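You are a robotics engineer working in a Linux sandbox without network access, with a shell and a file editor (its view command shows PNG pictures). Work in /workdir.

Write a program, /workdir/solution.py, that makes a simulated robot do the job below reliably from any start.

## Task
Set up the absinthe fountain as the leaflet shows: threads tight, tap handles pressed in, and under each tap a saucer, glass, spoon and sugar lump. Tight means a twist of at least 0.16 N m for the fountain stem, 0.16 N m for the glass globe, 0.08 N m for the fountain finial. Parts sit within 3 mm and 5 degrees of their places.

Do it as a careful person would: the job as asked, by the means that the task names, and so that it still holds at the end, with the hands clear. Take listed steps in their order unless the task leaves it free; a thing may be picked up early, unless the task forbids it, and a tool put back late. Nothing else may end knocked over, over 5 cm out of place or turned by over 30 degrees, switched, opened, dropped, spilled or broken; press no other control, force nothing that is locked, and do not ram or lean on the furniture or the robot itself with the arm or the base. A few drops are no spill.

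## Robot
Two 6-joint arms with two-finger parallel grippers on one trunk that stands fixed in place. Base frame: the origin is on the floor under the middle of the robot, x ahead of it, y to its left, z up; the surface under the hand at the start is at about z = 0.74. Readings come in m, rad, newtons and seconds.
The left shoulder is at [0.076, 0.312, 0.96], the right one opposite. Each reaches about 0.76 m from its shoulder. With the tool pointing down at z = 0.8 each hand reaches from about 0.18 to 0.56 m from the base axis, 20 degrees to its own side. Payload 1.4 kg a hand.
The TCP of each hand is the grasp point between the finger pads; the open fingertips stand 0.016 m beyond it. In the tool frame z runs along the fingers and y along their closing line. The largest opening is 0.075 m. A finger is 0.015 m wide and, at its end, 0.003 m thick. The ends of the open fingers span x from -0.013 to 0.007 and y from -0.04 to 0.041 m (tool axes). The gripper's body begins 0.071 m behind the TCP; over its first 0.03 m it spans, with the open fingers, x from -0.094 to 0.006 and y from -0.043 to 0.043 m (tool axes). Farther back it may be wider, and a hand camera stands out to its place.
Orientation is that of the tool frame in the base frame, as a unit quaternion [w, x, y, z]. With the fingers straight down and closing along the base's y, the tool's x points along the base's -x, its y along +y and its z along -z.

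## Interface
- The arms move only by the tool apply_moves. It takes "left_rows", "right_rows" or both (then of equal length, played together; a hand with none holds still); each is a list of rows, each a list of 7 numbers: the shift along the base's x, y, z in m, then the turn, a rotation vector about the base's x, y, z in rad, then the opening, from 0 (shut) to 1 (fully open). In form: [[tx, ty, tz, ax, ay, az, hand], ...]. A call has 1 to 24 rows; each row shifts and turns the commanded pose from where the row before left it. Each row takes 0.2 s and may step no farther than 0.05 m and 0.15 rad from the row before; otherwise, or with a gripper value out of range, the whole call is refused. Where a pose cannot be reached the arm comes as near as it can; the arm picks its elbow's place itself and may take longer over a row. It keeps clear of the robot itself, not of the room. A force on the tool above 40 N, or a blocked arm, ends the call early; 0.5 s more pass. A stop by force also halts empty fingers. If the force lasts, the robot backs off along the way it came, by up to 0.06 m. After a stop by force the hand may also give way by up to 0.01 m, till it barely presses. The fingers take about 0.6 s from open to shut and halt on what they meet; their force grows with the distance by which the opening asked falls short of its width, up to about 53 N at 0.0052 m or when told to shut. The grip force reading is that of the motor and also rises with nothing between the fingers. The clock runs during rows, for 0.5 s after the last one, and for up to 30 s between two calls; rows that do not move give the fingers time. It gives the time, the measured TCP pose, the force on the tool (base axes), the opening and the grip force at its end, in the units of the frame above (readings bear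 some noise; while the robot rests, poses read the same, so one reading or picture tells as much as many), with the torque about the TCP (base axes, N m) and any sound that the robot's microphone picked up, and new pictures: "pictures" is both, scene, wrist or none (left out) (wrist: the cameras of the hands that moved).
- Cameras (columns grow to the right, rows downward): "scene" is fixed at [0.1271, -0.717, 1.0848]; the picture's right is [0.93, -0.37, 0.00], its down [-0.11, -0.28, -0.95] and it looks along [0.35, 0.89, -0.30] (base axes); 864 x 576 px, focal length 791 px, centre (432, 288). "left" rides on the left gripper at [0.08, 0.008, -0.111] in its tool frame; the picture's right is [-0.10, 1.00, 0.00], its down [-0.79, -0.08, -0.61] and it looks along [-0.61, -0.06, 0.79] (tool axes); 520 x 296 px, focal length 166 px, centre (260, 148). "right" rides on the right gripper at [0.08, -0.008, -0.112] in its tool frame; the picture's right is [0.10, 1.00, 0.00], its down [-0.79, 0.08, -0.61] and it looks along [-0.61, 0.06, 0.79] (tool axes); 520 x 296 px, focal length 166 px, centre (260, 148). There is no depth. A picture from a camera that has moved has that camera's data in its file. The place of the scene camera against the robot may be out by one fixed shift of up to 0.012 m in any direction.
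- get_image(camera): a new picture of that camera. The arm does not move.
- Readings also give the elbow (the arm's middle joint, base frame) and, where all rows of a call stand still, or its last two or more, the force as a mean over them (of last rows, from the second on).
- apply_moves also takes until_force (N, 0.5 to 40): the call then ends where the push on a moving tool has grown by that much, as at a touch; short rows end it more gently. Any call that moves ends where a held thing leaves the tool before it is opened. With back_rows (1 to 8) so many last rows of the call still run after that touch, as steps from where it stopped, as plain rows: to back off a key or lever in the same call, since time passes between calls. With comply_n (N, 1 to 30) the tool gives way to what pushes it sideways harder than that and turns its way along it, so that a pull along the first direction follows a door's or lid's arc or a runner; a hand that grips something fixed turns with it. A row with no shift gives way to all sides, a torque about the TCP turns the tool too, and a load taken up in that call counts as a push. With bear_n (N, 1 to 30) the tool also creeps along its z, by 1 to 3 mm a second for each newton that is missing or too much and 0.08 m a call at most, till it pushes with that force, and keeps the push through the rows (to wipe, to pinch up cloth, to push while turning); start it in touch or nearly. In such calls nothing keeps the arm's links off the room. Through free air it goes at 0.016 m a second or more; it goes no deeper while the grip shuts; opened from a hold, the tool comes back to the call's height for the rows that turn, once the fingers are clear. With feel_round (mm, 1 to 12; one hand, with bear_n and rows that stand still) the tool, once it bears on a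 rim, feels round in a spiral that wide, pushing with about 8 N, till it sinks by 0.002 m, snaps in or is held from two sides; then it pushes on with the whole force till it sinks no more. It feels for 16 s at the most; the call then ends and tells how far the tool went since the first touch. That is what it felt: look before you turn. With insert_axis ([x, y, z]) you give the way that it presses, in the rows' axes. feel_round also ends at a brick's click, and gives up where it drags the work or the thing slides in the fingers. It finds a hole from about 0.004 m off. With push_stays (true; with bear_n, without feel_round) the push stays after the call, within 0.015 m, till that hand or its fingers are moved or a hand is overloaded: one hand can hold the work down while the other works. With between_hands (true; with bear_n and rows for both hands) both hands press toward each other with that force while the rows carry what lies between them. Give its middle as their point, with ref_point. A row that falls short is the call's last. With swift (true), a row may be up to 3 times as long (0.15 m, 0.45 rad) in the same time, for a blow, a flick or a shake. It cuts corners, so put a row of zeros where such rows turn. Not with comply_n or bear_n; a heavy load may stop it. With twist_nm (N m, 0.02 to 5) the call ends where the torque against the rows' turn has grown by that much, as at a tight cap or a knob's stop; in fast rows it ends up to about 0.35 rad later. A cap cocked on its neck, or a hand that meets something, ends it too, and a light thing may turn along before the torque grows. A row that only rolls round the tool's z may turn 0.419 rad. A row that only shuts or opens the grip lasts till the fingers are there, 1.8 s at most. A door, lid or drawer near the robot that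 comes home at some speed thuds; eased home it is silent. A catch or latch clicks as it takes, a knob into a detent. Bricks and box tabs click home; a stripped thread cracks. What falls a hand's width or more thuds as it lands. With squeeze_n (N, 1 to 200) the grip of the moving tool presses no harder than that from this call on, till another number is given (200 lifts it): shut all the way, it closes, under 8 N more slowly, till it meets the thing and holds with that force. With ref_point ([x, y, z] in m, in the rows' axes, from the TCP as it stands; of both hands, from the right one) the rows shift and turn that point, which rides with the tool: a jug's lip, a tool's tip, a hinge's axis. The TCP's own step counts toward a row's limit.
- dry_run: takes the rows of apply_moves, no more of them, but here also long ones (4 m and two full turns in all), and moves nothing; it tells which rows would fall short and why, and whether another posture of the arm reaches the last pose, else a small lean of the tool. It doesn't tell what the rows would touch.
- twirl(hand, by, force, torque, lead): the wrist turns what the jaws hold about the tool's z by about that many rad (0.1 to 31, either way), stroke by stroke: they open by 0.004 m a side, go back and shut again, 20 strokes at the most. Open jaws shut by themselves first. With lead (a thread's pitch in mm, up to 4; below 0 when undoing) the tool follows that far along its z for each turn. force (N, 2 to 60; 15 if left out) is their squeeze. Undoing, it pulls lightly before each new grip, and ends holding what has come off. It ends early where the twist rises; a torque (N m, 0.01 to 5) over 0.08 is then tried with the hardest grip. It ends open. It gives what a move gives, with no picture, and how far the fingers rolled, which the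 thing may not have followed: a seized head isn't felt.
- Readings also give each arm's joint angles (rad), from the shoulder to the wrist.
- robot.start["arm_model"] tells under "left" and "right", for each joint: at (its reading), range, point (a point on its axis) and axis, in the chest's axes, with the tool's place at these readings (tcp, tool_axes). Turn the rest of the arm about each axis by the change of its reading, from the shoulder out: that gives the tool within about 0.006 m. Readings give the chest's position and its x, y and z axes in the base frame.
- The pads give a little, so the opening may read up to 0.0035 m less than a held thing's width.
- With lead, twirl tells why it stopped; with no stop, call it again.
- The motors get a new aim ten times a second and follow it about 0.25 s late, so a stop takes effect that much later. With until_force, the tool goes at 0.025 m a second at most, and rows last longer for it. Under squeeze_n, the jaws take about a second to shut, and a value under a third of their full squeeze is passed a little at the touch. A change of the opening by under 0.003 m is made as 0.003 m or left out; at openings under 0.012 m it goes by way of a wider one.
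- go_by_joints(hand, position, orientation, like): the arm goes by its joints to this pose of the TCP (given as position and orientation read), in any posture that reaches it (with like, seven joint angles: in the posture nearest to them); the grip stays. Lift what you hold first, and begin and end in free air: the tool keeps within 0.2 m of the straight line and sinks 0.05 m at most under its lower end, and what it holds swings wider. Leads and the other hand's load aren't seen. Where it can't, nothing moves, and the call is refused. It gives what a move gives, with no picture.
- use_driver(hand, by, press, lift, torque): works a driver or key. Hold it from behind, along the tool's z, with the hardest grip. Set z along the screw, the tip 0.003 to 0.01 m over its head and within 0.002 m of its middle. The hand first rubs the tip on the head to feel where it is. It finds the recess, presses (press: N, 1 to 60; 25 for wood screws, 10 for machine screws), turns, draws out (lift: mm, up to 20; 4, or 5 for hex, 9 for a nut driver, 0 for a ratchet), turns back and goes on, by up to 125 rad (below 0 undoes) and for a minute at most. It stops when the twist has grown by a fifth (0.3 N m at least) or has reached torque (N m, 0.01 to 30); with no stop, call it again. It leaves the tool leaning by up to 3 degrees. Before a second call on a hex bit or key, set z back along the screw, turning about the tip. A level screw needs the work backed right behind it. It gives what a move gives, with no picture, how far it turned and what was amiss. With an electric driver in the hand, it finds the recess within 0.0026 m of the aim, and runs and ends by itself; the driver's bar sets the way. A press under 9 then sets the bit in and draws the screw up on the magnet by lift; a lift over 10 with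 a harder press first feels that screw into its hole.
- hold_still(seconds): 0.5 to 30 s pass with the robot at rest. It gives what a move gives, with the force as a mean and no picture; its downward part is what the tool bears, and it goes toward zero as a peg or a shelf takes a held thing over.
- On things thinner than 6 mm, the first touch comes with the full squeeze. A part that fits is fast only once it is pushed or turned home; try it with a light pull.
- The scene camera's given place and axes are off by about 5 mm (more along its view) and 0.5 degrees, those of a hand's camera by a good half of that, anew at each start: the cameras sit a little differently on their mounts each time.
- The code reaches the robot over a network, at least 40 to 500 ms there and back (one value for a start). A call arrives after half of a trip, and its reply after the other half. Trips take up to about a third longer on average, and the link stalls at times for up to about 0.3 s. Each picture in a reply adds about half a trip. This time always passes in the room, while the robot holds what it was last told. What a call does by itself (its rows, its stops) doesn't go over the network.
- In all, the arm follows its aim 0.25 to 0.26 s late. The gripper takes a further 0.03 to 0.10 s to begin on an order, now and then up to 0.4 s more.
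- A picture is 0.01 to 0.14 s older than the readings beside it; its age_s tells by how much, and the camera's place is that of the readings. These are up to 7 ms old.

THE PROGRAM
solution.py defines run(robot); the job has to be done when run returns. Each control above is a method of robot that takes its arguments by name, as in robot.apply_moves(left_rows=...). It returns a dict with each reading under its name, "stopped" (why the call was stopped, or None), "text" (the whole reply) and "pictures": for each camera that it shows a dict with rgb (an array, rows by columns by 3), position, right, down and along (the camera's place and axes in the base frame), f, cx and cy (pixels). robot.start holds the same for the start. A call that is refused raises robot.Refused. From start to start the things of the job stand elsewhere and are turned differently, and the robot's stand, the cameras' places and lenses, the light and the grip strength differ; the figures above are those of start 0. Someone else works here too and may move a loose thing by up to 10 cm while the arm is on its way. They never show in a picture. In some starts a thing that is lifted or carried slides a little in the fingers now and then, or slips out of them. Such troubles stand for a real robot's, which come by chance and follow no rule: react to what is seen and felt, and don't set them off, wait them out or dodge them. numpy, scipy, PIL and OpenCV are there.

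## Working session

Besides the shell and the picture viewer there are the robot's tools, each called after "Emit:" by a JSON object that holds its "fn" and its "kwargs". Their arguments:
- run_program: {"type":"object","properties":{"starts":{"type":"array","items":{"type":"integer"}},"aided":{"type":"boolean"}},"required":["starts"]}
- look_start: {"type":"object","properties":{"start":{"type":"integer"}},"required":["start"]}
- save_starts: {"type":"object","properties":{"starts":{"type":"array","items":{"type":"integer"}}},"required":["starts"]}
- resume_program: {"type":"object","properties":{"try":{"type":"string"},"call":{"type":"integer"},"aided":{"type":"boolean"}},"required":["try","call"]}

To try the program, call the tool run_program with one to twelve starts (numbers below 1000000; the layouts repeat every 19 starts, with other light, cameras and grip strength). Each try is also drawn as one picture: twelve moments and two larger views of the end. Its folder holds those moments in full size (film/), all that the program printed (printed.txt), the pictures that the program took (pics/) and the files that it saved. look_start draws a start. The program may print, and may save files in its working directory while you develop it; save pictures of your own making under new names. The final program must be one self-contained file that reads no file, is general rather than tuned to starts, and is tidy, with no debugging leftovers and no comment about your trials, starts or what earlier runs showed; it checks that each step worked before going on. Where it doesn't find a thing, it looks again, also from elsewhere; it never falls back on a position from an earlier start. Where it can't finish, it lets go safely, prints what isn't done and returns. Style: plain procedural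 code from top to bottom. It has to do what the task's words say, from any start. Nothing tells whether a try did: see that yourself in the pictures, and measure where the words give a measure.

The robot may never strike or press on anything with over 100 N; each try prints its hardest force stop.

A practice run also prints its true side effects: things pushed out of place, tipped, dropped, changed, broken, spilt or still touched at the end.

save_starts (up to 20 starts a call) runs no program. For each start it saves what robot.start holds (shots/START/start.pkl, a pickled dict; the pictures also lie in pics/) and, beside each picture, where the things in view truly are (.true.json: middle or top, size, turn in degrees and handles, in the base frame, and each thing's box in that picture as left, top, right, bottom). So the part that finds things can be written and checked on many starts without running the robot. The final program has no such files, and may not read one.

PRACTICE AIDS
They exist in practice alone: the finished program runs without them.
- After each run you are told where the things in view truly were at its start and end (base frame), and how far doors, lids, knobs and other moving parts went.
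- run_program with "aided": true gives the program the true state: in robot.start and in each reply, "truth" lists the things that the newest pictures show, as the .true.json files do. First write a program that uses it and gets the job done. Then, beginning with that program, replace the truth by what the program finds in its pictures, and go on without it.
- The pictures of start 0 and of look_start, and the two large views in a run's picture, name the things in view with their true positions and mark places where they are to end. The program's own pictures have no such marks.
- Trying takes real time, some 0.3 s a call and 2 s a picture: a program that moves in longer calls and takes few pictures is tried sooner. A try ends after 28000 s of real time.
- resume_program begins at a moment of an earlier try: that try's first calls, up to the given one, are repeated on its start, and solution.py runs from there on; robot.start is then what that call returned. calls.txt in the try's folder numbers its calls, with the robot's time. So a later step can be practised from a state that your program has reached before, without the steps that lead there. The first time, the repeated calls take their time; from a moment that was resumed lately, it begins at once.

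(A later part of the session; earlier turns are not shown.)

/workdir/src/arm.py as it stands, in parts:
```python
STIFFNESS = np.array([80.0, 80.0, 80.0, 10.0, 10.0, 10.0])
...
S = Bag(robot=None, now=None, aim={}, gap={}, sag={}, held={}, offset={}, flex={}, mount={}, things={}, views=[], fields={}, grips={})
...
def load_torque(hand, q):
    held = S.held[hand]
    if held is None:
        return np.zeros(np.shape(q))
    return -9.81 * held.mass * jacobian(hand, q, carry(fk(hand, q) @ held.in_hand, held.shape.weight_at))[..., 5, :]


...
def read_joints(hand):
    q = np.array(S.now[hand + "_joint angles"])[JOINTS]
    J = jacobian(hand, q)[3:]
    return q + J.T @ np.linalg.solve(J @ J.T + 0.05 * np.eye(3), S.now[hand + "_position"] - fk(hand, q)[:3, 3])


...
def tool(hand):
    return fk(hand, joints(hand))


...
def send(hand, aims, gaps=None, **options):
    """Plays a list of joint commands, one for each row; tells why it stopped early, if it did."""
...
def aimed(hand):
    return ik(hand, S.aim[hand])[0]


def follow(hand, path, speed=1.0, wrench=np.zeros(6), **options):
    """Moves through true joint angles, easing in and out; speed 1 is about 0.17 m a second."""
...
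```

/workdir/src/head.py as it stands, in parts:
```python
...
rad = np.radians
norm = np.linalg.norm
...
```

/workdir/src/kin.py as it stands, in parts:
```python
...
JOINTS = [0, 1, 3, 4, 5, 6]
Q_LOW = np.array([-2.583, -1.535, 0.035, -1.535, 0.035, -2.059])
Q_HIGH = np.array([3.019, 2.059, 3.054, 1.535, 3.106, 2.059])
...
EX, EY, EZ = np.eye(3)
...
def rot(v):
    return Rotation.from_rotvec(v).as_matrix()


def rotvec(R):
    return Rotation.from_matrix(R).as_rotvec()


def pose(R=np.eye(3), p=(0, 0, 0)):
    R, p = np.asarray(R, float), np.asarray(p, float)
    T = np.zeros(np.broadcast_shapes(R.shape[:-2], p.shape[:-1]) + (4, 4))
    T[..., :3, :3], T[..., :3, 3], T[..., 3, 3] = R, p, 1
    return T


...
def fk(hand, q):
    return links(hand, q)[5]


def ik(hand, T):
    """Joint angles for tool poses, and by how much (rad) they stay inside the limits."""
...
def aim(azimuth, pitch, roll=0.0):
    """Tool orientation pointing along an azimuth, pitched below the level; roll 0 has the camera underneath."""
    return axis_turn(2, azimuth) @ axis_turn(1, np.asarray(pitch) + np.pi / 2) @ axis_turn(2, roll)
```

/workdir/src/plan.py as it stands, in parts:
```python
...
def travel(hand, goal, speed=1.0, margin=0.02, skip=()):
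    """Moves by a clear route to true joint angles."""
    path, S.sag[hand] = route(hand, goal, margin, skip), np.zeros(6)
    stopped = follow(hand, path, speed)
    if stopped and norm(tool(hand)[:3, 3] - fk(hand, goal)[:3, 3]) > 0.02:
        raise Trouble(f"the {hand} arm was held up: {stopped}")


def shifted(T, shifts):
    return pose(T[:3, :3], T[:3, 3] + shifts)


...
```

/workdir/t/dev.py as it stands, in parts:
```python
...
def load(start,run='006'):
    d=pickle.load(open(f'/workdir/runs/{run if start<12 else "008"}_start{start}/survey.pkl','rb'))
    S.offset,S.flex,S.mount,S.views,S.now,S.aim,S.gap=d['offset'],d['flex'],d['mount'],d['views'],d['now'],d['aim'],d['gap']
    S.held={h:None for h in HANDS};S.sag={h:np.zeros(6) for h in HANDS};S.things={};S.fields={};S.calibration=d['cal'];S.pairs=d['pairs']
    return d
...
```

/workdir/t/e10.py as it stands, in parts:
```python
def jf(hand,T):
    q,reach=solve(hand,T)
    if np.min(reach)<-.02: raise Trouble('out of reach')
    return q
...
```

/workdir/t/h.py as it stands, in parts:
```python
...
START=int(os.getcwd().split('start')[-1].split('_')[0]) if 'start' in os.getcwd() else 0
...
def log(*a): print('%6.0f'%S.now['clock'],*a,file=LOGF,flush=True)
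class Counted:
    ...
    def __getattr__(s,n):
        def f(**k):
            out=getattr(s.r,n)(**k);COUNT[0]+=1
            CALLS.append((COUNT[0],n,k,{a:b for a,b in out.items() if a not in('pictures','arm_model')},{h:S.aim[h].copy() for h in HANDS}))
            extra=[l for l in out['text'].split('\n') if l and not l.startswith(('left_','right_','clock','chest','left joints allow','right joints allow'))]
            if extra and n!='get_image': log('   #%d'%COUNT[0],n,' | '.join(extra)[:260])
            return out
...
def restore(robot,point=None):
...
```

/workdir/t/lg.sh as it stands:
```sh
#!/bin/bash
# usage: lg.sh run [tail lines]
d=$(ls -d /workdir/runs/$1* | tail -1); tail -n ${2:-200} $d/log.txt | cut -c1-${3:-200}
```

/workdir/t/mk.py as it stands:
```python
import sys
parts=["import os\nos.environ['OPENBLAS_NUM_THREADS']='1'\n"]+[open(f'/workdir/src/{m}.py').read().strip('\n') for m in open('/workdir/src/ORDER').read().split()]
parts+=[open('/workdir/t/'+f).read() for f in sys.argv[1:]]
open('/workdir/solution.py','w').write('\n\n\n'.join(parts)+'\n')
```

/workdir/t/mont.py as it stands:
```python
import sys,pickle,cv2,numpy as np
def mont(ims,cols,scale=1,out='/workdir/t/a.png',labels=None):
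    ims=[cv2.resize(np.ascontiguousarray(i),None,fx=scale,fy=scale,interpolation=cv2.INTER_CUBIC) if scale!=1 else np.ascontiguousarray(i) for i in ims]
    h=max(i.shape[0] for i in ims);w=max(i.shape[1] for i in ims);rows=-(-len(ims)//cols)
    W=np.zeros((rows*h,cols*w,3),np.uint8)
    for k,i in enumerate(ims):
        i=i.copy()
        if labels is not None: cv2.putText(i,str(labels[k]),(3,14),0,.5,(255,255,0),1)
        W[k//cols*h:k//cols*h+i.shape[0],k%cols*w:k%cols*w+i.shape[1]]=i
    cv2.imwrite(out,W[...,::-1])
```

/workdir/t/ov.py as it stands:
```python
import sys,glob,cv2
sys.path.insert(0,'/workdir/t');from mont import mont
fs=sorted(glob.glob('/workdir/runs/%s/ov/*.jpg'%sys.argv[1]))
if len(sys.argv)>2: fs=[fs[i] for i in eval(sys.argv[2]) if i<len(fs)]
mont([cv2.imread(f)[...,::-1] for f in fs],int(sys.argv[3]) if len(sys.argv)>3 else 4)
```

View /workdir/t/b.png

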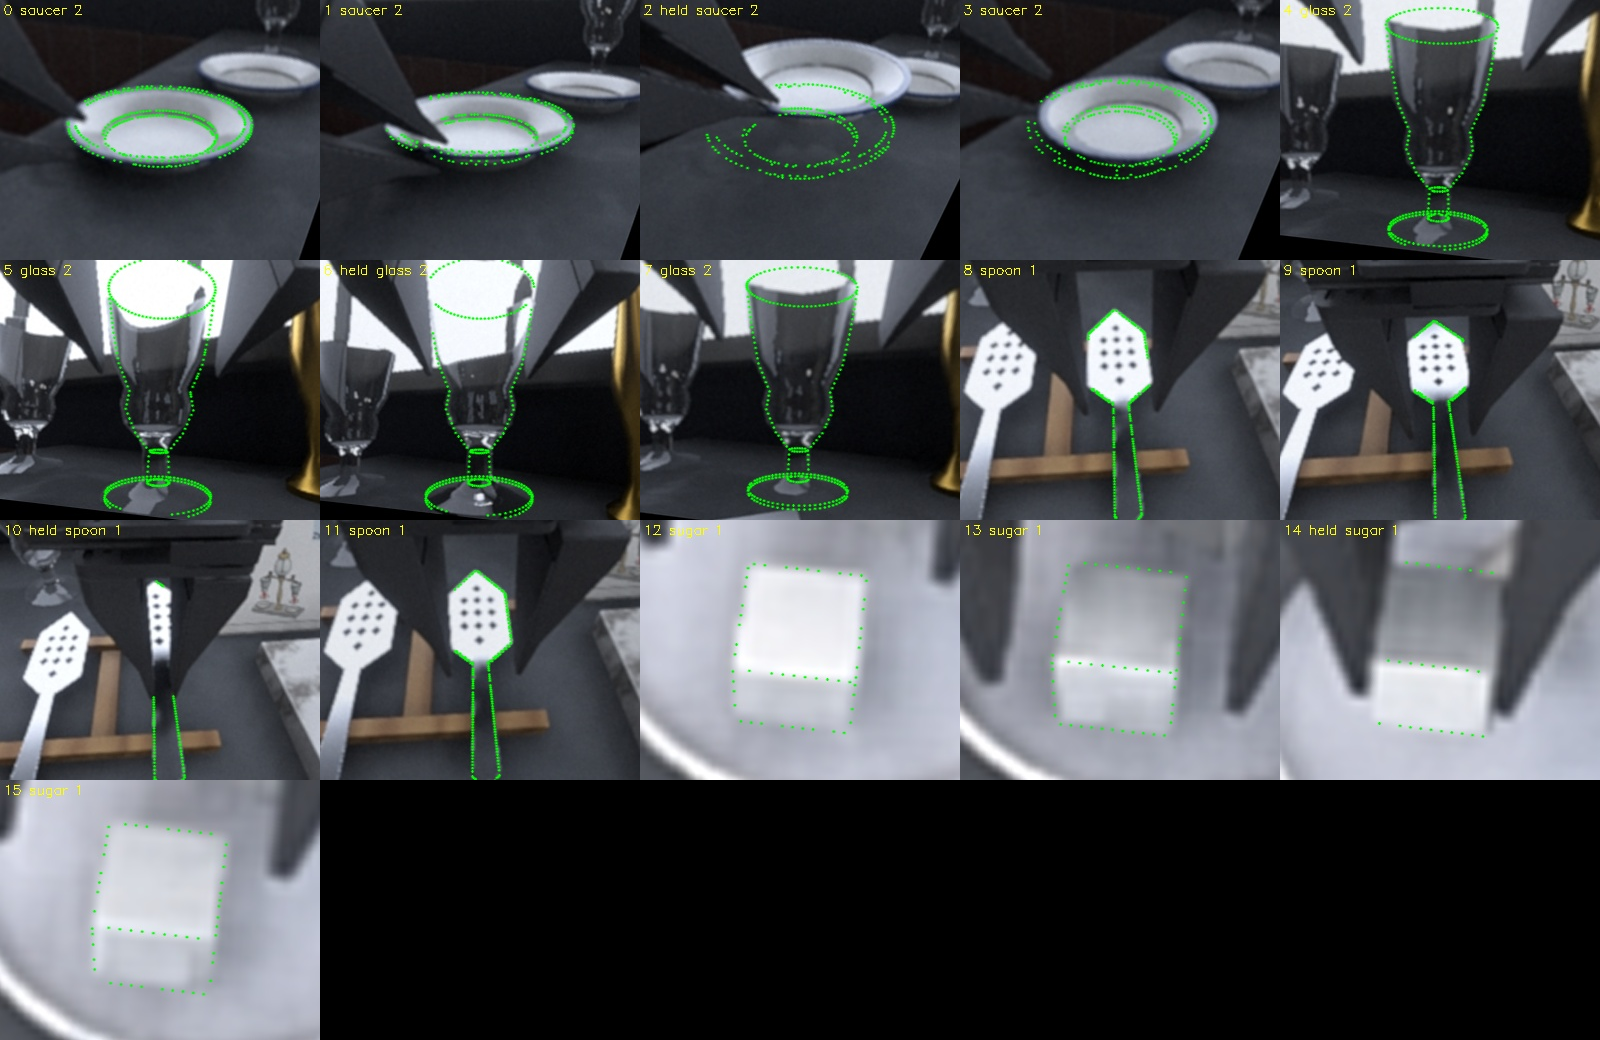

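View /workdir/t/a.png

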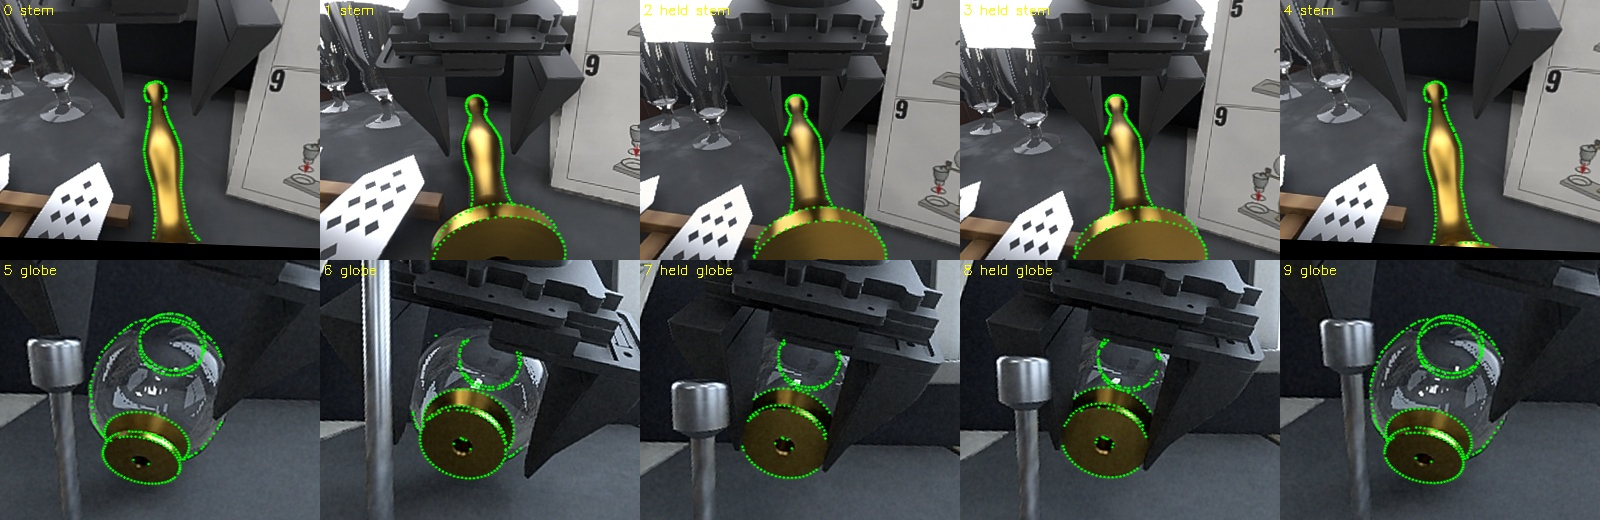

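```bash
cd /workdir; cat > t/q1.py <<'E'
exec(open('/workdir/t/dev.py').read())
C=pickle.load(open('/workdir/runs/017_start1/calls.pkl','rb'))
for n,name,k,out,aims in C[8:26]:
    if name=='get_image': continue
    R=np.array(k['right_rows']);T=aims['right'].copy()
    for r in R: T=pose(rot(r[3:6])@T[:3,:3],T[:3,3]+r[:3])
    print(n,len(R),'aim',np.degrees(ik('right',T)[0]).round(1),'got',np.degrees(np.array(out['right_joint angles'])[JOINTS]).round(1),out['right_force'],(out['stopped'] or '')[:40],out['right_position'])
print(C[12][3]['text'])
print(np.degrees(Q_LOW),np.degrees(Q_HIGH))
E
python3 t/q1.py; grep -h "pivot\|lifted" runs/017_start1/log.txt | head -2; python3 t/ov.py 017_start1 "range(5)" 5
```

```text
9 2 aim [ 16.6  61.2  90.  -71.2  76.7   1.4] got [ 16.5  61.   90.1 -70.9  76.5   1.5] [0.1, 0.1, 0.5]  [0.6829, -0.0739, 0.899]
11 2 aim [ 16.7  61.2  90.1 -71.2  76.7   1.4] got [ 16.5  61.   90.1 -71.   76.5   1.5] [-0.1, 0.5, 0.5]  [0.6826, -0.0734, 0.8992]
12 3 aim [ 16.7  61.2  90.1 -71.2  76.7   1.4] got [ 16.6  61.   90.1 -71.   76.5   1.4] [0.5, -0.9, 0.9]  [0.6824, -0.0729, 0.8994]
13 10 aim [ 16.2  52.8  96.2 -75.6  76.3   1.4] got [ 16.3  55.6  97.6 -69.5  76.1   1.3] [-0.4, -0.2, 0.2] stopped in row 10 (right hand): the arm  [0.6635, -0.0812, 0.9002]
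14 2 aim [ 16.3  55.6  97.6 -69.5  76.1   1.3] got [ 16.3  55.5  97.6 -69.5  76.1   1.3] [-0.1, -0.5, -1.1]  [0.6635, -0.0811, 0.9005]
16 9 aim [ 16.4  49.2  97.5 -69.6  76.2   1.2] got [ 16.4  51.5  97.7 -65.2  76.1   1.2] [3.6, 0.2, -6.2]  [0.6646, -0.0799, 0.9257]
17 3 aim [ 16.4  49.2  97.5 -69.6  76.2   1.2] got [ 16.3  52.2  98.3 -62.1  76.    1.3] [-1.4, 0.6, -1.5] stopped in row 3 (right hand): the arm w [0.6606, -0.0812, 0.9009]
18 7 aim [ 16.4  54.4  96.5 -73.8  76.2   1.2] got [ 16.4  56.2  96.4 -68.9  76.2   1.2] [-0.7, 0.8, -0.6] stopped in row 7 (right hand): the arm w [0.6665, -0.0795, 0.8988]
19 3 aim [ 16.4  56.2  96.4 -68.9  76.2   1.2] got [ 16.4  56.2  96.4 -68.9  76.2   1.2] [-0.8, 0.0, -1.4]  [0.6666, -0.0795, 0.8989]
21 12 aim [ 17.   57.4  88.2 -69.3  76.8  -0.3] got [ 16.8  59.3  89.  -64.4  76.6  -0.1] [-0.4, 0.2, 0.0] stopped in row 12 (right hand): the arm  [0.686, -0.0703, 0.8988]
22 9 aim [ 17.   57.9  87.9 -69.7  76.8  -0.3] got [ 16.9  59.6  88.9 -64.8  76.8  -0.3] [-1.2, 0.7, 1.5] stopped in row 9 (right hand): the arm w [0.6863, -0.0699, 0.8986]
23 3 aim [ 17.   59.4  88.9 -65.1  76.7  -0.3] got [ 17.   59.5  88.9 -64.8  76.8  -0.3] [0.7, 0.3, -1.5]  [0.6862, -0.0693, 0.8994]
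24 3 aim [ 17.   59.4  88.9 -65.1  76.7  -0.3] got [ 17.   59.5  88.9 -65.3  76.8  -0.3] [1.3, -0.5, -1.3]  [0.6865, -0.0693, 0.9012]
25 8 aim [ 16.9  50.9  90.  -57.7  76.6  -0.3] got [ 16.9  51.1  89.8 -57.6  76.7  -0.3] [2.2, 0.3, -1.4]  [0.6862, -0.0704, 0.957]
clock: 23.3
left_position: [0.2619, 0.4781, 1.0301]
left_orientation: [0.119, -0.288, 0.949, 0.04]
left_force: [-0.1, 1.0, 0.1]
left_moment: [-0.03, 0.01, -0.02]
left_finger_gap: 0.075
left_grip_force: 0.1
left_joint angles: [-0.717, -0.058, 0.0, 1.669, 1.281, 1.548, -0.124]
left_elbow: [0.064, 0.3029, 1.2238]
right_position: [0.6635, -0.0812, 0.9002]
right_orientation: [0.719, -0.176, 0.644, 0.193]
right_force: [-0.4, -0.2, 0.2]
right_moment: [0.0, 0.04, -0.03]
right_finger_gap: 0.0668
right_grip_force: 31.6
right_joint angles: [0.284, 0.97, 0.0, 1.703, -1.213, 1.328, 0.023]
right_elbow: [0.2882, -0.233, 1.1089]
right joints allow a turn about the tool's z of: [1.92, -1.92]
chest position: [-0.0, -0.0, 0.9601]
chest axes: [[1.0, 0.0, 0.0], [0.0, 1.0, 0.0], [0.0, 0.0, 1.0]]
stops so far: 1
stopped in row 10 (right hand): the arm was blocked; the commanded pose is now the measured one
[-147.995  -87.949    2.005  -87.949    2.005 -117.972] [172.976 117.972 174.981  87.949 177.961 117.972]
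    24   lifted d[ -6.1   0.8 -26.5] r[-1.1  3.7  0.2] F[-0.79, 0.11, -0.77] M[0.05, -0.01, 0.0] gap 66.8 grip 31
    32 pivot 0 sup 0.16 d[1.9 0.1 1.6] r[ 0.  -1.7  0.3]
```

View /workdir/runs/017_start1/film.png

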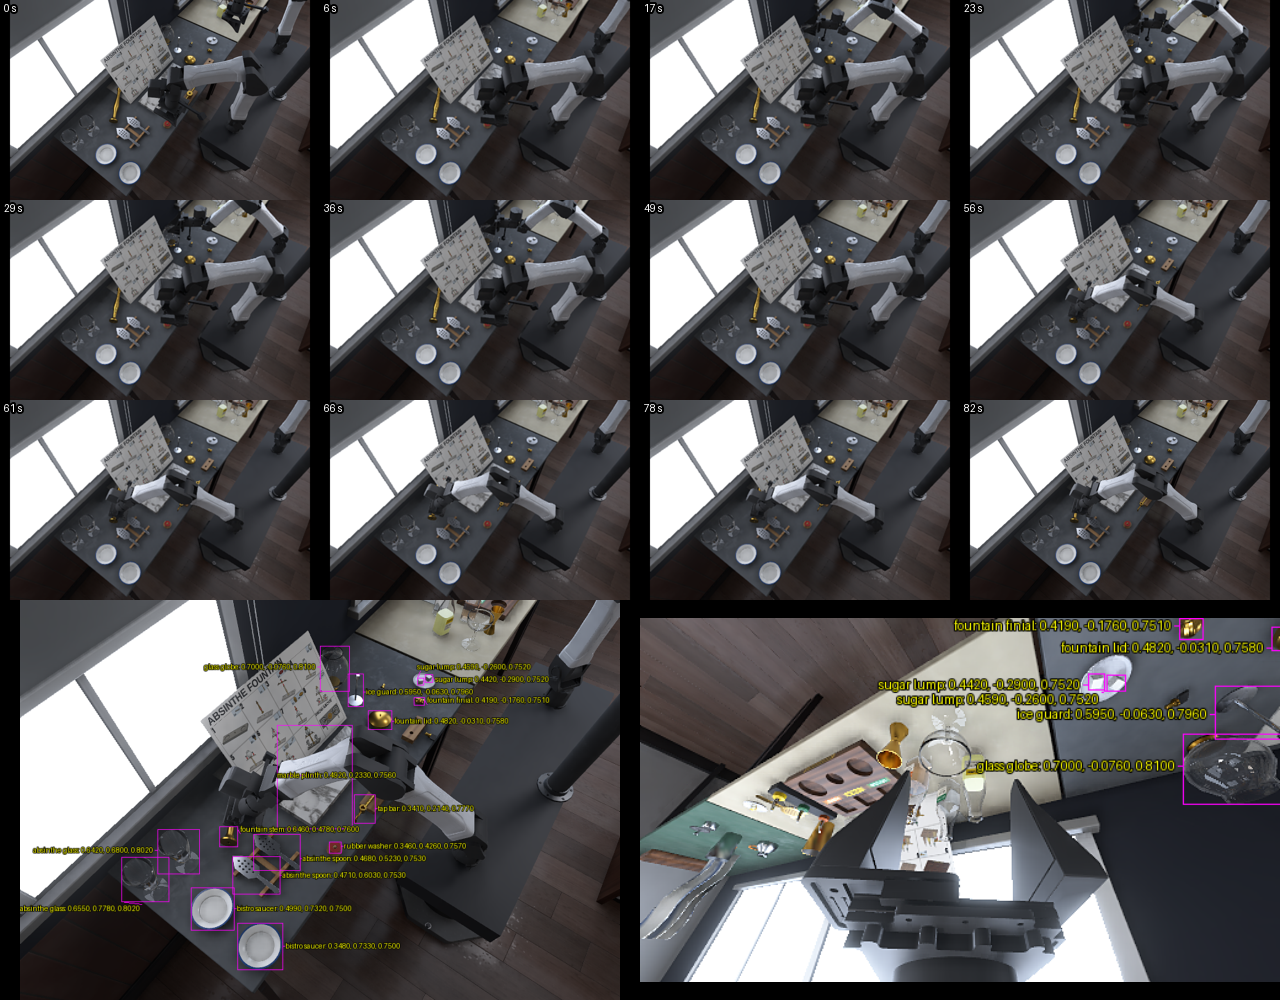

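```bash
cd /workdir; cat > t/q2.py <<'E'
exec(open('/workdir/t/dev.py').read())
rows=[]
for f in glob.glob('/workdir/runs/01*/calls.pkl'):
  for n,name,k,out,aims in pickle.load(open(f,'rb')):
    if name!='apply_moves': continue
    h='left' if 'left_rows' in k else 'right'
    R=np.array(k[h+'_rows']);T=aims[h].copy()
    for r in R: T=pose(rot(r[3:6])@T[:3,:3],T[:3,3]+r[:3])
    q=np.array(out[h+'_joint angles'])[JOINTS];M=fk(h,q)
    rows.append((norm(M[:3,3]-T[:3,3])*1000,np.degrees(norm(rotvec(M[:3,:3]@T[:3,:3].T))),np.degrees(np.abs(q-ik(h,T)[0])).max(),len(R),norm(R[-2:,:3].sum(0))*1000,f.split('/')[3],n,(out['stopped'] or '')[:18]))
for r in sorted(rows,reverse=True)[:32]: print('%.1f mm %.1f deg joint %.1f rows %d last %.1f'%r[:5],*r[5:])
E
python3 t/q2.py
```

```text
69.8 mm 11.3 deg joint 7.5 rows 3 last 0.0 017_start1 17 stopped in row 3 (
66.4 mm 10.3 deg joint 6.1 rows 10 last 10.2 017_start1 13 stopped in row 10 
62.5 mm 9.1 deg joint 5.3 rows 2 last 0.0 011_start5 10 
62.3 mm 9.2 deg joint 5.4 rows 13 last 10.1 011_start5 9 
48.6 mm 6.7 deg joint 2.8 rows 10 last 10.4 017_start1 39 
48.5 mm 7.0 deg joint 2.9 rows 3 last 0.0 017_start1 43 
48.5 mm 7.0 deg joint 2.9 rows 5 last 9.7 017_start1 42 
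48.5 mm 6.7 deg joint 2.8 rows 2 last 0.0 017_start1 40 
48.2 mm 7.9 deg joint 4.5 rows 11 last 10.7 013_start3 15 
48.1 mm 7.3 deg joint 3.5 rows 11 last 11.0 012_start3 9 
48.1 mm 7.3 deg joint 3.5 rows 2 last 0.0 012_start3 10 
47.6 mm 7.8 deg joint 4.5 rows 2 last 0.0 013_start3 16 
47.5 mm 7.6 deg joint 4.9 rows 9 last 4.8 017_start1 22 stopped in row 9 (
47.1 mm 7.5 deg joint 4.9 rows 12 last 11.3 017_start1 21 stopped in row 12 
46.2 mm 10.1 deg joint 5.7 rows 6 last 4.4 013_start3 58 
44.9 mm 7.4 deg joint 3.9 rows 11 last 10.8 017_start0 34 
44.8 mm 6.9 deg joint 4.4 rows 9 last 10.7 017_start1 16 
44.4 mm 7.3 deg joint 3.9 rows 2 last 0.0 017_start0 35 
43.2 mm 7.2 deg joint 3.6 rows 5 last 5.4 017_start0 37 
42.7 mm 7.1 deg joint 3.6 rows 3 last 0.0 017_start0 38 
40.5 mm 6.3 deg joint 3.3 rows 3 last 0.0 017_start1 45 
40.4 mm 6.6 deg joint 4.0 rows 6 last 8.0 017_start1 47 
40.0 mm 6.2 deg joint 3.2 rows 6 last 8.1 017_start1 44 
38.8 mm 6.5 deg joint 4.9 rows 7 last 8.4 017_start1 18 stopped in row 7 (
37.9 mm 5.9 deg joint 3.3 rows 3 last 0.6 017_start1 48 
36.5 mm 5.0 deg joint 2.5 rows 9 last 10.1 017_start0 12 
36.3 mm 6.7 deg joint 4.8 rows 10 last 9.4 017_start0 42 
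35.7 mm 5.0 deg joint 2.5 rows 2 last 0.0 017_start0 13 
35.1 mm 6.5 deg joint 4.4 rows 6 last 8.1 017_start0 39 
34.2 mm 6.4 deg joint 4.4 rows 3 last 0.0 017_start0 40 
31.8 mm 4.8 deg joint 1.9 rows 3 last 0.0 017_start0 16 
31.0 mm 5.8 deg joint 4.3 rows 3 last 2.1 017_start0 43 
```

```bash
cd /workdir; cat > t/x14.py <<'E'
def main(robot):
    restore(robot,'/workdir/runs/017_start0/cp_globe.pkl');g=S.things['globe'];g.mass=.43;h='right'
    def lag(): return np.degrees(aimed(h)-read_joints(h))
    for r,z,pitches in ((.45,1.08,(55,45,38,30,20,5)),(.62,1.02,(45,35,25,5))):
      for p in pitches:
        travel(h,jf(h,pose(aim(0,rad(p)),(.06+r,-.3,z))),.8)
        for rows in (2,2,2,8):
            a=lag();d=norm(S.aim[h][:3,3]-S.now['right_position']);s=send(h,[aimed(h)]*rows)
            if s or rows==8: log(r,p,rows,a,'%.0f mm'%(d*1000),s,S.now['right_force'])
            if s: break
E
python3 t/mk.py h.py e10.py x14.py; sed -i "s/'left joints allow','right joints allow'))/'left joints allow','right joints allow','stops so far'))/" t/h.py;python3 t/mk.py h.py e10.py x14.py
```

```text
(no output)
```

Emit:
{"fn": "resume_program", "kwargs": {"try": "017_start0", "call": 41}}

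```text
start 0: the program ran to its end; ended at 106 s after 30 calls; force stops 0; side effects: af globe is still touched; picture: runs/018_start0/film.png
truly, at the start (base frame, m): marble plinth middle [0.481, 0.239, 0.756], turned -88.0 degrees; tap bar middle [0.37, 0.23, 0.777], turned -90.0 degrees; rubber washer middle [0.358, 0.446, 0.757], turned -112.0 degrees; ice guard middle [0.486, -0.133, 0.796], turned -138.0 degrees; fountain lid middle [0.501, -0.024, 0.758], turned -90.0 degrees; bistro saucer middle [0.39, 0.774, 0.75], turned 50.0 degrees; absinthe glass middle [0.652, 0.642, 0.802], turned 125.0 degrees; absinthe spoon middle [0.481, 0.603, 0.753], turned -168.0 degrees; sugar lump middle [0.381, -0.181, 0.752], turned -136.0 degrees; bistro saucer middle [0.534, 0.718, 0.75], turned -86.0 degrees; absinthe glass middle [0.668, 0.755, 0.802], turned 88.0 degrees; absinthe spoon middle [0.498, 0.525, 0.753], turned -168.0 degrees; sugar lump middle [0.363, -0.21, 0.752], turned -106.0 degrees; fountain stem middle [0.629, 0.508, 0.759], turned 24.0 degrees; glass globe middle [0.631, -0.15, 0.797], turned 84.0 degrees; fountain finial middle [0.313, 0.112, 0.751], turned 42.0 degrees
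truly, at the end (base frame, m): marble plinth middle [0.481, 0.239, 0.756], turned -88.0 degrees; tap bar middle [0.37, 0.23, 0.777], turned -90.0 degrees; rubber washer middle [0.358, 0.446, 0.757], turned -112.0 degrees; ice guard middle [0.486, -0.133, 0.796], turned -138.0 degrees; fountain lid middle [0.501, -0.024, 0.758], turned -90.0 degrees; bistro saucer middle [0.39, 0.774, 0.75], turned 50.0 degrees; absinthe glass middle [0.652, 0.642, 0.802], turned 125.0 degrees; absinthe spoon middle [0.481, 0.603, 0.753], turned -168.0 degrees; sugar lump middle [0.381, -0.181, 0.752], turned -136.0 degrees; bistro saucer middle [0.534, 0.718, 0.75], turned -86.0 degrees; absinthe glass middle [0.668, 0.755, 0.802], turned 88.0 degrees; absinthe spoon middle [0.498, 0.525, 0.753], turned -168.0 degrees; sugar lump middle [0.363, -0.21, 0.752], turned -106.0 degrees; fountain stem middle [0.631, 0.506, 0.759], turned -46.0 degrees; glass globe middle [0.527, -0.306, 1.154], turned 75.0 degrees; fountain finial middle [0.313, 0.112, 0.751], turned 42.0 degrees
Traceback (most recent call last):
  File "solution.py", line 1522, in run
    try: main(robot)
         ~~~~^^^^^^^
  File "solution.py", line 1610, in main
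    travel(h,jf(h,pose(aim(0,rad(p)),(.06+r,-.3,z))),.8)
             ~~^^^^^^^^^^^^^^^^^^^^^^^^^^^^^^^^^^^^^
  File "solution.py", line 1531, in jf
    if np.min(reach)<-.02: raise Trouble('out of reach')
                           ^^^^^^^^^^^^^^^^^^^^^^^^^^^^^
<run_path>.Trouble: out of reach
```

```bash
cd /workdir; t/lg.sh 018
```

```text
    71 0.45 55 8 [-0.1 -1.9 -1.  -3.8  0.1 -0.2] 29 mm None [0.8, 0.2, -4.5]
    78 0.45 45 8 [-0.  -1.7 -1.  -4.9  0.  -0.1] 35 mm None [1.0, -0.9, -3.0]
    84 0.45 38 8 [-0.  -1.8 -0.9 -5.5 -0.  -0.1] 39 mm None [1.3, -0.4, -3.8]
    91 0.45 30 8 [-0.  -1.8 -0.9 -6.  -0.  -0.1] 43 mm None [1.9, 0.7, -3.3]
    98 0.45 20 8 [-0.2 -1.7 -0.9 -6.7 -0.4 -0.1] 47 mm None [0.0, 0.1, -4.2]
   106 0.45 5 8 [-0.  -1.7 -1.1 -6.6 -0.1 -0.1] 49 mm None [0.4, 0.6, -3.6]
   106 Traceback (most recent call last):
  File "solution.py", line 1522, in run
    try: main(robot)
         ~~~~^^^^^^^
  File "solution.py", line 1610, in main
    travel(h,jf(h,pose(aim(0,rad(p)),(.06+r,-.3,z))),.8)
             ~~^^^^^^^^^^^^^^^^^^^^^^^^^^^^^^^^^^^^^
  File "solution.py", line 1531, in jf
    if np.min(reach)<-.02: raise Trouble('out of reach')
                           ^^^^^^^^^^^^^^^^^^^^^^^^^^^^^
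<run_path>.Trouble: out of reach
```

```bash
cd /workdir; cat > t/x14.py <<'E'
def main(robot):
    restore(robot,'/workdir/runs/017_start1/cp_globe.pkl');g=S.things['globe'];g.mass=.43;h='right'
    def lag(): return np.degrees(aimed(h)-read_joints(h))
    def rep(w,s): log(w,lag(),'%.0f mm'%(norm(S.aim[h][:3,3]-S.now['right_position'])*1000),s,S.now['right_force'],S.now['right_position'],np.degrees(read_joints(h)))
    T=tool(h)
    for dx,dz,p in ((0,.06,0),(0,.1,0),(0,.1,15),(0,.1,0),(0,.06,0),(0,.04,0),(0,.025,0),(0,.015,0),(0,.008,0)):
        G=shifted(T,[dx,0,dz]);G[:3,:3]=G[:3,:3]@rot(rad(p)*EY)
        s=follow(h,jf(h,G),.3);rep('move %.3f %d'%(dz,p),s)
        s=send(h,[aimed(h)]*5);rep('   still',s)
E
python3 t/mk.py h.py e10.py x14.py
```

```text
(no output)
```

Emit:
{"fn": "resume_program", "kwargs": {"try": "017_start1", "call": 20}}

```text
start 1: the program ran to its end; ended at 81 s after 18 calls; force stops 0; side effects: af globe is still touched; picture: runs/019_start1/film.png
truly, at the start (base frame, m): marble plinth middle [0.492, 0.233, 0.756], turned -90.0 degrees; tap bar middle [0.341, 0.214, 0.777], turned -90.0 degrees; rubber washer middle [0.346, 0.426, 0.757], turned -81.0 degrees; ice guard middle [0.595, -0.063, 0.796], turned 95.0 degrees; fountain lid middle [0.482, -0.031, 0.758], turned -32.0 degrees; bistro saucer middle [0.348, 0.733, 0.75], turned 97.0 degrees; absinthe glass middle [0.642, 0.68, 0.802], turned 104.0 degrees; absinthe spoon middle [0.471, 0.603, 0.753], turned 177.0 degrees; sugar lump middle [0.459, -0.26, 0.752], turned -135.0 degrees; bistro saucer middle [0.499, 0.732, 0.75], turned 138.0 degrees; absinthe glass middle [0.655, 0.778, 0.802], turned -13.0 degrees; absinthe spoon middle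 [0.468, 0.523, 0.753], turned 177.0 degrees; sugar lump middle [0.442, -0.29, 0.752], turned -105.0 degrees; fountain stem middle [0.649, 0.481, 0.76], turned -57.0 degrees; glass globe middle [0.7, -0.074, 0.81], turned -86.0 degrees; fountain finial middle [0.419, -0.176, 0.751], turned -164.0 degrees
truly, at the end (base frame, m): marble plinth middle [0.492, 0.233, 0.756], turned -90.0 degrees; tap bar middle [0.341, 0.214, 0.777], turned -90.0 degrees; rubber washer middle [0.346, 0.426, 0.757], turned -81.0 degrees; ice guard middle [0.595, -0.063, 0.796], turned 95.0 degrees; fountain lid middle [0.482, -0.031, 0.758], turned -32.0 degrees; bistro saucer middle [0.348, 0.733, 0.75], turned 97.0 degrees; absinthe glass middle [0.642, 0.68, 0.802], turned 104.0 degrees; absinthe spoon middle [0.471, 0.603, 0.753], turned 177.0 degrees; sugar lump middle [0.459, -0.26, 0.752], turned -135.0 degrees; bistro saucer middle [0.499, 0.732, 0.75], turned 138.0 degrees; absinthe glass middle [0.655, 0.778, 0.802], turned -13.0 degrees; absinthe spoon middle [0.468, 0.523, 0.753], turned 177.0 degrees; sugar lump middle [0.442, -0.29, 0.752], turned -105.0 degrees; fountain stem middle [0.649, 0.481, 0.76], turned -57.0 degrees; glass globe middle [0.682, -0.08, 0.811], turned -85.0 degrees; fountain finial middle [0.419, -0.176, 0.751], turned -164.0 degrees
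```

```bash
cd /workdir; t/lg.sh 019
```

```text
    32    #21 apply_moves stopped in row 14 (right hand): the arm was blocked; the commanded pose is now the measured one
    36 move 0.060 0 [-0.  0.  0. -0.  0. -0.] 0 mm stopped in row 14 (right hand): the arm was blocked; the commanded pose is now the measured one [0.7, 0.1, -3.5] [0.6629, -0.0805, 0.9207] [ 16.4  48
    38    still [ 0.  0. -0. -0. -0.  0.] 0 mm None [0.3, -0.4, -3.7] [0.6629, -0.0806, 0.9208] [ 16.4  48.7  97.3 -56.2  76.4   1. ]
    38    #23 apply_moves stopped in row 16 (right hand): the arm was blocked; the commanded pose is now the measured one
    42 move 0.100 0 [ 0.  0.  0. -0.  0. -0.] 0 mm stopped in row 16 (right hand): the arm was blocked; the commanded pose is now the measured one [1.2, 0.0, -3.9] [0.6751, -0.0762, 0.991] [ 16.5  44.
    42    #24 apply_moves stopped in row 5 (right hand): the arm was blocked; the commanded pose is now the measured one
    44    still [ 0. -0.  0. -0.  0.  0.] 0 mm stopped in row 5 (right hand): the arm was blocked; the commanded pose is now the measured one [1.1, 0.6, -3.9] [0.6689, -0.0777, 0.9444] [ 16.5  45.6  9
    44    #25 apply_moves stopped in row 13 (right hand): the arm was blocked; the commanded pose is now the measured one
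    48 move 0.100 15 [ 0.  0.  0. -0.  0. -0.] 0 mm stopped in row 13 (right hand): the arm was blocked; the commanded pose is now the measured one [0.6, 0.6, -2.5] [0.6759, -0.0772, 0.995] [ 16.6  40
    50    still [ 0.  0.  0.  0.  0. -0.] 0 mm None [1.0, 0.4, -3.4] [0.6759, -0.0772, 0.9951] [ 16.6  40.3  83.7 -25.2  76.3  -2.2]
    50    #27 apply_moves stopped in row 15 (right hand): the arm was blocked; the commanded pose is now the measured one
    54 move 0.100 0 [ 0.  0. -0.  0.  0.  0.] 0 mm stopped in row 15 (right hand): the arm was blocked; the commanded pose is now the measured one [-0.4, 0.4, -4.8] [0.6738, -0.0763, 0.9949] [ 16.6  4
    54    #28 apply_moves stopped in row 5 (right hand): the arm was blocked; the commanded pose is now the measured one
    56    still [-0. -0. -0.  0. -0.  0.] 0 mm stopped in row 5 (right hand): the arm was blocked; the commanded pose is now the measured one [-0.9, 0.8, -4.4] [0.6675, -0.0776, 0.9482] [ 16.7  44.6  
    56    #29 apply_moves stopped in row 10 (right hand): the arm was blocked; the commanded pose is now the measured one
    59 move 0.060 0 [-0.  0. -0.  0.  0.  0.] 0 mm stopped in row 10 (right hand): the arm was blocked; the commanded pose is now the measured one [1.1, -0.1, -2.6] [0.6729, -0.0757, 0.9564] [ 16.6  4
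    59    #30 apply_moves stopped in row 5 (right hand): the arm was blocked; the commanded pose is now the measured one
    61    still [-0. -0. -0.  0.  0. -0.] 0 mm stopped in row 5 (right hand): the arm was blocked; the commanded pose is now the measured one [0.7, 1.2, -2.7] [0.6657, -0.0772, 0.9103] [ 16.6  49.8  9
    61    #31 apply_moves stopped in row 11 (right hand): the arm was blocked; the commanded pose is now the measured one
    64 move 0.040 0 [ 0. -0.  0.  0.  0. -0.] 0 mm stopped in row 11 (right hand): the arm was blocked; the commanded pose is now the measured one [-0.8, 0.4, -3.8] [0.6751, -0.0756, 0.9374] [ 16.5  5
    64    #32 apply_moves stopped in row 5 (right hand): the arm was blocked; the commanded pose is now the measured one
    66    still [ 0. -0.  0.  0.  0. -0.] 0 mm stopped in row 5 (right hand): the arm was blocked; the commanded pose is now the measured one [-0.2, 0.4, -3.2] [0.6696, -0.0768, 0.9014] [ 16.5  52.6  
    66    #33 apply_moves stopped in row 10 (right hand): the arm was blocked; the commanded pose is now the measured one
    70 move 0.025 0 [ 0.  0. -0.  0.  0.  0.] 0 mm stopped in row 10 (right hand): the arm was blocked; the commanded pose is now the measured one [0.0, 0.8, -3.1] [0.6717, -0.0776, 0.9092] [ 16.5  54
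    70    #34 apply_moves stopped in row 5 (right hand): the arm was blocked; the commanded pose is now the measured one
    72    still [ 0. -0.  0.  0.  0. -0.] 0 mm stopped in row 5 (right hand): the arm was blocked; the commanded pose is now the measured one [-1.8, -0.7, -0.4] [0.6691, -0.0778, 0.8991] [ 16.5  54.3 
    72    #35 apply_moves stopped in row 9 (right hand): the arm was blocked; the commanded pose is now the measured one
    74 move 0.015 0 [ 0. -0.  0.  0.  0.  0.] 0 mm stopped in row 9 (right hand): the arm was blocked; the commanded pose is now the measured one [-0.5, -0.5, -1.3] [0.6656, -0.0785, 0.8984] [ 16.5  5
    76    still [ 0.  0.  0.  0. -0.  0.] 0 mm None [-0.8, -0.6, -0.7] [0.6657, -0.0785, 0.8986] [ 16.5  54.7  96.5 -65.   76.2   1. ]
    76    #37 apply_moves stopped in row 9 (right hand): the arm was blocked; the commanded pose is now the measured one
    79 move 0.008 0 [ 0.  0.  0. -0.  0. -0.] 0 mm stopped in row 9 (right hand): the arm was blocked; the commanded pose is now the measured one [0.2, 0.0, -2.3] [0.6687, -0.0781, 0.8984] [ 16.5  55.
    80    still [ 0.  0.  0.  0.  0. -0.] 0 mm None [-0.2, 0.6, -2.0] [0.6687, -0.0781, 0.8986] [ 16.5  55.8  95.6 -66.4  76.3   1.1]
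```

```bash
cd /workdir; cat > t/q1.py <<'E'
exec(open('/workdir/t/dev.py').read())
for run,sl in (('019_start1',slice(0,12)),('018_start0',slice(-6,None))):
  C=pickle.load(open('/workdir/runs/%s/calls.pkl'%run,'rb'))
  for n,name,k,out,aims in C[sl]:
    if name=='get_image': continue
    R=np.array(k['right_rows']);T=aims['right'].copy()
    for r in R: T=pose(rot(r[3:6])@T[:3,:3],T[:3,3]+r[:3])
    q=np.array(out['right_joint angles'])[JOINTS]
    print(n,len(R),'t %.1f'%out['clock'],'aim',np.degrees(ik('right',T)[0]).round(1),'lag',np.degrees(ik('right',T)[0]-q).round(1),((T[:3,3]-out['right_position'])*1000).round(),out['right_force'],(out['stopped'] or '')[:12],out['right_position'])
E
python3 t/q1.py
```

```text
21 14 t 36.3 aim [ 16.5  44.8  96.1 -66.4  76.4   1.1] lag [  0.1  -4.   -1.2 -10.2  -0.    0.1] [ 5.  2. 95.] [0.7, 0.1, -3.5] stopped in r [0.6629, -0.0805, 0.9207]
22 5 t 37.9 aim [ 16.4  48.8  97.3 -56.2  76.4   1. ] lag [ 0.   0.1  0.  -0.  -0.   0. ] [ 0.  0. -0.] [0.3, -0.4, -3.7]  [0.6629, -0.0806, 0.9208]
23 16 t 42.2 aim [ 16.5  39.3  95.1 -60.1  76.4   1.1] lag [ 0.1 -4.8  2.2 -7.7  0.1 -0.2] [-10.  -3.  66.] [1.2, 0.0, -3.9] stopped in r [0.6751, -0.0762, 0.991]
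24 5 t 44.3 aim [ 16.5  44.1  92.8 -52.4  76.3   1.3] lag [-0.1 -1.5 -0.9 -5.6  0.1 -0.1] [ 6.  1. 47.] [1.1, 0.6, -3.9] stopped in r [0.6689, -0.0777, 0.9444]
25 13 t 48.0 aim [ 16.9  36.7  83.8 -29.8  76.7  -2.5] lag [ 0.3 -3.6  0.  -4.6  0.4 -0.4] [ 0.  3. 58.] [0.6, 0.6, -2.5] stopped in r [0.6759, -0.0772, 0.995]
26 5 t 49.6 aim [ 16.6  40.3  83.7 -25.2  76.3  -2.2] lag [-0. -0. -0. -0.  0. -0.] [ 0.  0. -0.] [1.0, 0.4, -3.4]  [0.6759, -0.0772, 0.9951]
27 15 t 53.7 aim [ 16.5  39.4  95.3 -60.2  76.4   1.2] lag [-0.1 -3.6  2.3 -9.  -0.4  0.3] [-9. -3. 60.] [-0.4, 0.4, -4.8] stopped in r [0.6738, -0.0763, 0.9949]
28 5 t 55.8 aim [ 16.6  43.1  93.  -51.2  76.8   0.9] lag [-0.  -1.5 -0.9 -5.6  0.1 -0.1] [ 6.  1. 47.] [-0.9, 0.8, -4.4] stopped in r [0.6675, -0.0776, 0.9482]
29 10 t 58.9 aim [ 16.5  45.   96.2 -66.7  76.4   1.1] lag [-0.1 -3.3  1.7 -8.2  0.  -0.2] [-5. -3. 58.] [1.1, -0.1, -2.6] stopped in r [0.6729, -0.0757, 0.9564]
30 5 t 61.0 aim [ 16.6  48.3  94.5 -58.5  76.3   1.3] lag [-0.  -1.5 -0.9 -5.7  0.1 -0.1] [ 7.  2. 46.] [0.7, 1.2, -2.7] stopped in r [0.6657, -0.0772, 0.9103]
31 11 t 64.3 aim [ 16.5  47.9  96.1 -69.6  76.4   1.1] lag [ 0.  -3.5  2.2 -8.4  0.1  0. ] [-6. -2. 58.] [-0.8, 0.4, -3.8] stopped in r [0.6751, -0.0756, 0.9374]
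32 5 t 66.4 aim [ 16.5  51.4  93.9 -61.2  76.3   1.1] lag [ 0.  -1.2 -0.7 -4.5  0.1 -0.1] [ 6.  1. 36.] [-0.2, 0.4, -3.2] stopped in r [0.6696, -0.0768, 0.9014]
66 8 t 98.5 aim [  0.1  -8.7 113.1  -0.9  92.   -1. ] lag [-0.2 -1.7 -0.9 -6.7 -0.4 -0.1] [11. -0. 45.] [0.0, 0.1, -4.2]  [0.504, -0.306, 1.0741]
67 6 t 100.4 aim [  0.1 -11.7 129.3 -29.4  92.   -1. ] lag [-0.1 -1.7 -1.1 -6.6 -0.1 -0.1] [ 5. -0. 49.] [0.8, 0.9, -4.9]  [0.5079, -0.306, 1.073]
68 2 t 101.4 aim [  0.1 -11.7 129.3 -29.4  92.   -1. ] lag [-0.1 -1.7 -1.1 -6.6 -0.1 -0.1] [ 5. -0. 49.] [0.9, -0.4, -3.8]  [0.5079, -0.306, 1.0729]
69 2 t 102.5 aim [  0.1 -11.7 129.3 -29.4  92.   -1. ] lag [-0.1 -1.7 -1.1 -6.6 -0.1 -0.1] [ 5. -0. 49.] [2.1, -0.1, -4.1]  [0.5079, -0.306, 1.0728]
70 2 t 103.5 aim [  0.1 -11.7 129.3 -29.4  92.   -1. ] lag [-0.1 -1.7 -1.1 -6.6 -0.1 -0.1] [ 5. -0. 49.] [0.2, -0.9, -4.2]  [0.5079, -0.306, 1.0728]
71 8 t 105.7 aim [  0.1 -11.7 129.3 -29.4  92.   -1. ] lag [-0.1 -1.7 -1.1 -6.6 -0.1 -0.1] [ 5. -0. 49.] [0.4, 0.6, -3.6]  [0.5079, -0.306, 1.0728]
```

```bash
cd /workdir; cat > t/x14.py <<'E'
def main(robot):
    restore(robot,'/workdir/runs/017_start%d/cp_globe.pkl'%START);g=S.things['globe'];g.mass=.43;h='right'
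    def rep(w,s):
        log(w,np.degrees(aimed(h)-read_joints(h)),(S.aim[h][:3,3]-S.now['right_position'])*1000,'BLOCKED' if s else '',np.degrees(read_joints(h)))
        if s: q=read_joints(h);S.aim[h]=fk(h,q-load_torque(h,q)/STIFFNESS)
    for r,y,z,p in ((.55,-.15,1.05,20),(.45,-.3,1.08,30),(.45,-.3,1.08,20),(.45,-.3,1.08,5),(.45,-.3,1.08,-5),(.55,-.3,1.08,5),(.6,-.3,1.05,15),(.65,-.3,1.02,15),(.65,-.3,1.02,0),(.7,-.3,1.02,0)):
        s=follow(h,jf(h,pose(aim(0,rad(p)),(.06+r,y,z))),.8);rep('move %s %d'%(r,p),s)
        s=send(h,[aimed(h)]*5)
        if s: rep('   still',s)
E
python3 t/mk.py h.py e10.py x14.py
```

```text
(no output)
```

Emit:
{"fn": "resume_program", "kwargs": {"try": "017_start1", "call": 20}}

```text
start 1: the program ran to its end; ended at 70 s after 20 calls; force stops 0; side effects: af globe is still touched; picture: runs/020_start1/film.png
truly, at the start (base frame, m): marble plinth middle [0.492, 0.233, 0.756], turned -90.0 degrees; tap bar middle [0.341, 0.214, 0.777], turned -90.0 degrees; rubber washer middle [0.346, 0.426, 0.757], turned -81.0 degrees; ice guard middle [0.595, -0.063, 0.796], turned 95.0 degrees; fountain lid middle [0.482, -0.031, 0.758], turned -32.0 degrees; bistro saucer middle [0.348, 0.733, 0.75], turned 97.0 degrees; absinthe glass middle [0.642, 0.68, 0.802], turned 104.0 degrees; absinthe spoon middle [0.471, 0.603, 0.753], turned 177.0 degrees; sugar lump middle [0.459, -0.26, 0.752], turned -135.0 degrees; bistro saucer middle [0.499, 0.732, 0.75], turned 138.0 degrees; absinthe glass middle [0.655, 0.778, 0.802], turned -13.0 degrees; absinthe spoon middle [0.468, 0.523, 0.753], turned 177.0 degrees; sugar lump middle [0.442, -0.29, 0.752], turned -105.0 degrees; fountain stem middle [0.649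, 0.481, 0.76], turned -57.0 degrees; glass globe middle [0.7, -0.074, 0.81], turned -86.0 degrees; fountain finial middle [0.419, -0.176, 0.751], turned -164.0 degrees
truly, at the end (base frame, m): marble plinth middle [0.492, 0.233, 0.756], turned -90.0 degrees; tap bar middle [0.341, 0.214, 0.777], turned -90.0 degrees; rubber washer middle [0.346, 0.426, 0.757], turned -81.0 degrees; ice guard middle [0.595, -0.063, 0.796], turned 95.0 degrees; fountain lid middle [0.482, -0.031, 0.758], turned -32.0 degrees; bistro saucer middle [0.348, 0.733, 0.75], turned 97.0 degrees; absinthe glass middle [0.642, 0.68, 0.802], turned 104.0 degrees; absinthe spoon middle [0.471, 0.603, 0.753], turned 177.0 degrees; sugar lump middle [0.459, -0.26, 0.752], turned -135.0 degrees; bistro saucer middle [0.499, 0.732, 0.75], turned 138.0 degrees; absinthe glass middle [0.655, 0.778, 0.802], turned -13.0 degrees; absinthe spoon middle [0.468, 0.523, 0.753], turned 177.0 degrees; sugar lump middle [0.442, -0.29, 0.752], turned -105.0 degrees; fountain stem middle [0.649, 0.481, 0.76], turned -57.0 degrees; glass globe middle [0.744, -0.274, 0.945], turned -113.0 degrees; fountain finial middle [0.419, -0.176, 0.751], turned -164.0 degrees
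```

Emit:
{"fn": "resume_program", "kwargs": {"try": "017_start0", "call": 41}}

```text
start 0: the program ran to its end; ended at 98 s after 20 calls; force stops 1, the hardest at 56 N; side effects: af globe is still touched; picture: runs/021_start0/film.png
truly, at the start (base frame, m): marble plinth middle [0.481, 0.239, 0.756], turned -88.0 degrees; tap bar middle [0.37, 0.23, 0.777], turned -90.0 degrees; rubber washer middle [0.358, 0.446, 0.757], turned -112.0 degrees; ice guard middle [0.486, -0.133, 0.796], turned -138.0 degrees; fountain lid middle [0.501, -0.024, 0.758], turned -90.0 degrees; bistro saucer middle [0.39, 0.774, 0.75], turned 50.0 degrees; absinthe glass middle [0.652, 0.642, 0.802], turned 125.0 degrees; absinthe spoon middle [0.481, 0.603, 0.753], turned -168.0 degrees; sugar lump middle [0.381, -0.181, 0.752], turned -136.0 degrees; bistro saucer middle [0.534, 0.718, 0.75], turned -86.0 degrees; absinthe glass middle [0.668, 0.755, 0.802], turned 88.0 degrees; absinthe spoon middle [0.498, 0.525, 0.753], turned -168.0 degrees; sugar lump middle [0.363, -0.21, 0.752], turned -106.0 degrees; fountain stem middle [0.629, 0.508, 0.759], turned 24.0 degrees; glass globe middle [0.631, -0.15, 0.797], turned 84.0 degrees; fountain finial middle [0.313, 0.112, 0.751], turned 42.0 degrees
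truly, at the end (base frame, m): marble plinth middle [0.481, 0.239, 0.756], turned -88.0 degrees; tap bar middle [0.37, 0.23, 0.777], turned -90.0 degrees; rubber washer middle [0.358, 0.446, 0.757], turned -112.0 degrees; ice guard middle [0.486, -0.133, 0.796], turned -138.0 degrees; fountain lid middle [0.501, -0.024, 0.758], turned -90.0 degrees; bistro saucer middle [0.39, 0.774, 0.75], turned 50.0 degrees; absinthe glass middle [0.652, 0.642, 0.802], turned 125.0 degrees; absinthe spoon middle [0.481, 0.603, 0.753], turned -168.0 degrees; sugar lump middle [0.381, -0.181, 0.752], turned -136.0 degrees; bistro saucer middle [0.534, 0.718, 0.75], turned -86.0 degrees; absinthe glass middle [0.668, 0.755, 0.802], turned 88.0 degrees; absinthe spoon middle [0.498, 0.525, 0.753], turned -168.0 degrees; sugar lump middle [0.363, -0.21, 0.752], turned -106.0 degrees; fountain stem middle [0.631, 0.506, 0.759], turned -46.0 degrees; glass globe middle [0.732, -0.303, 1.063], turned 75.0 degrees; fountain finial middle [0.313, 0.112, 0.751], turned 42.0 degrees
```

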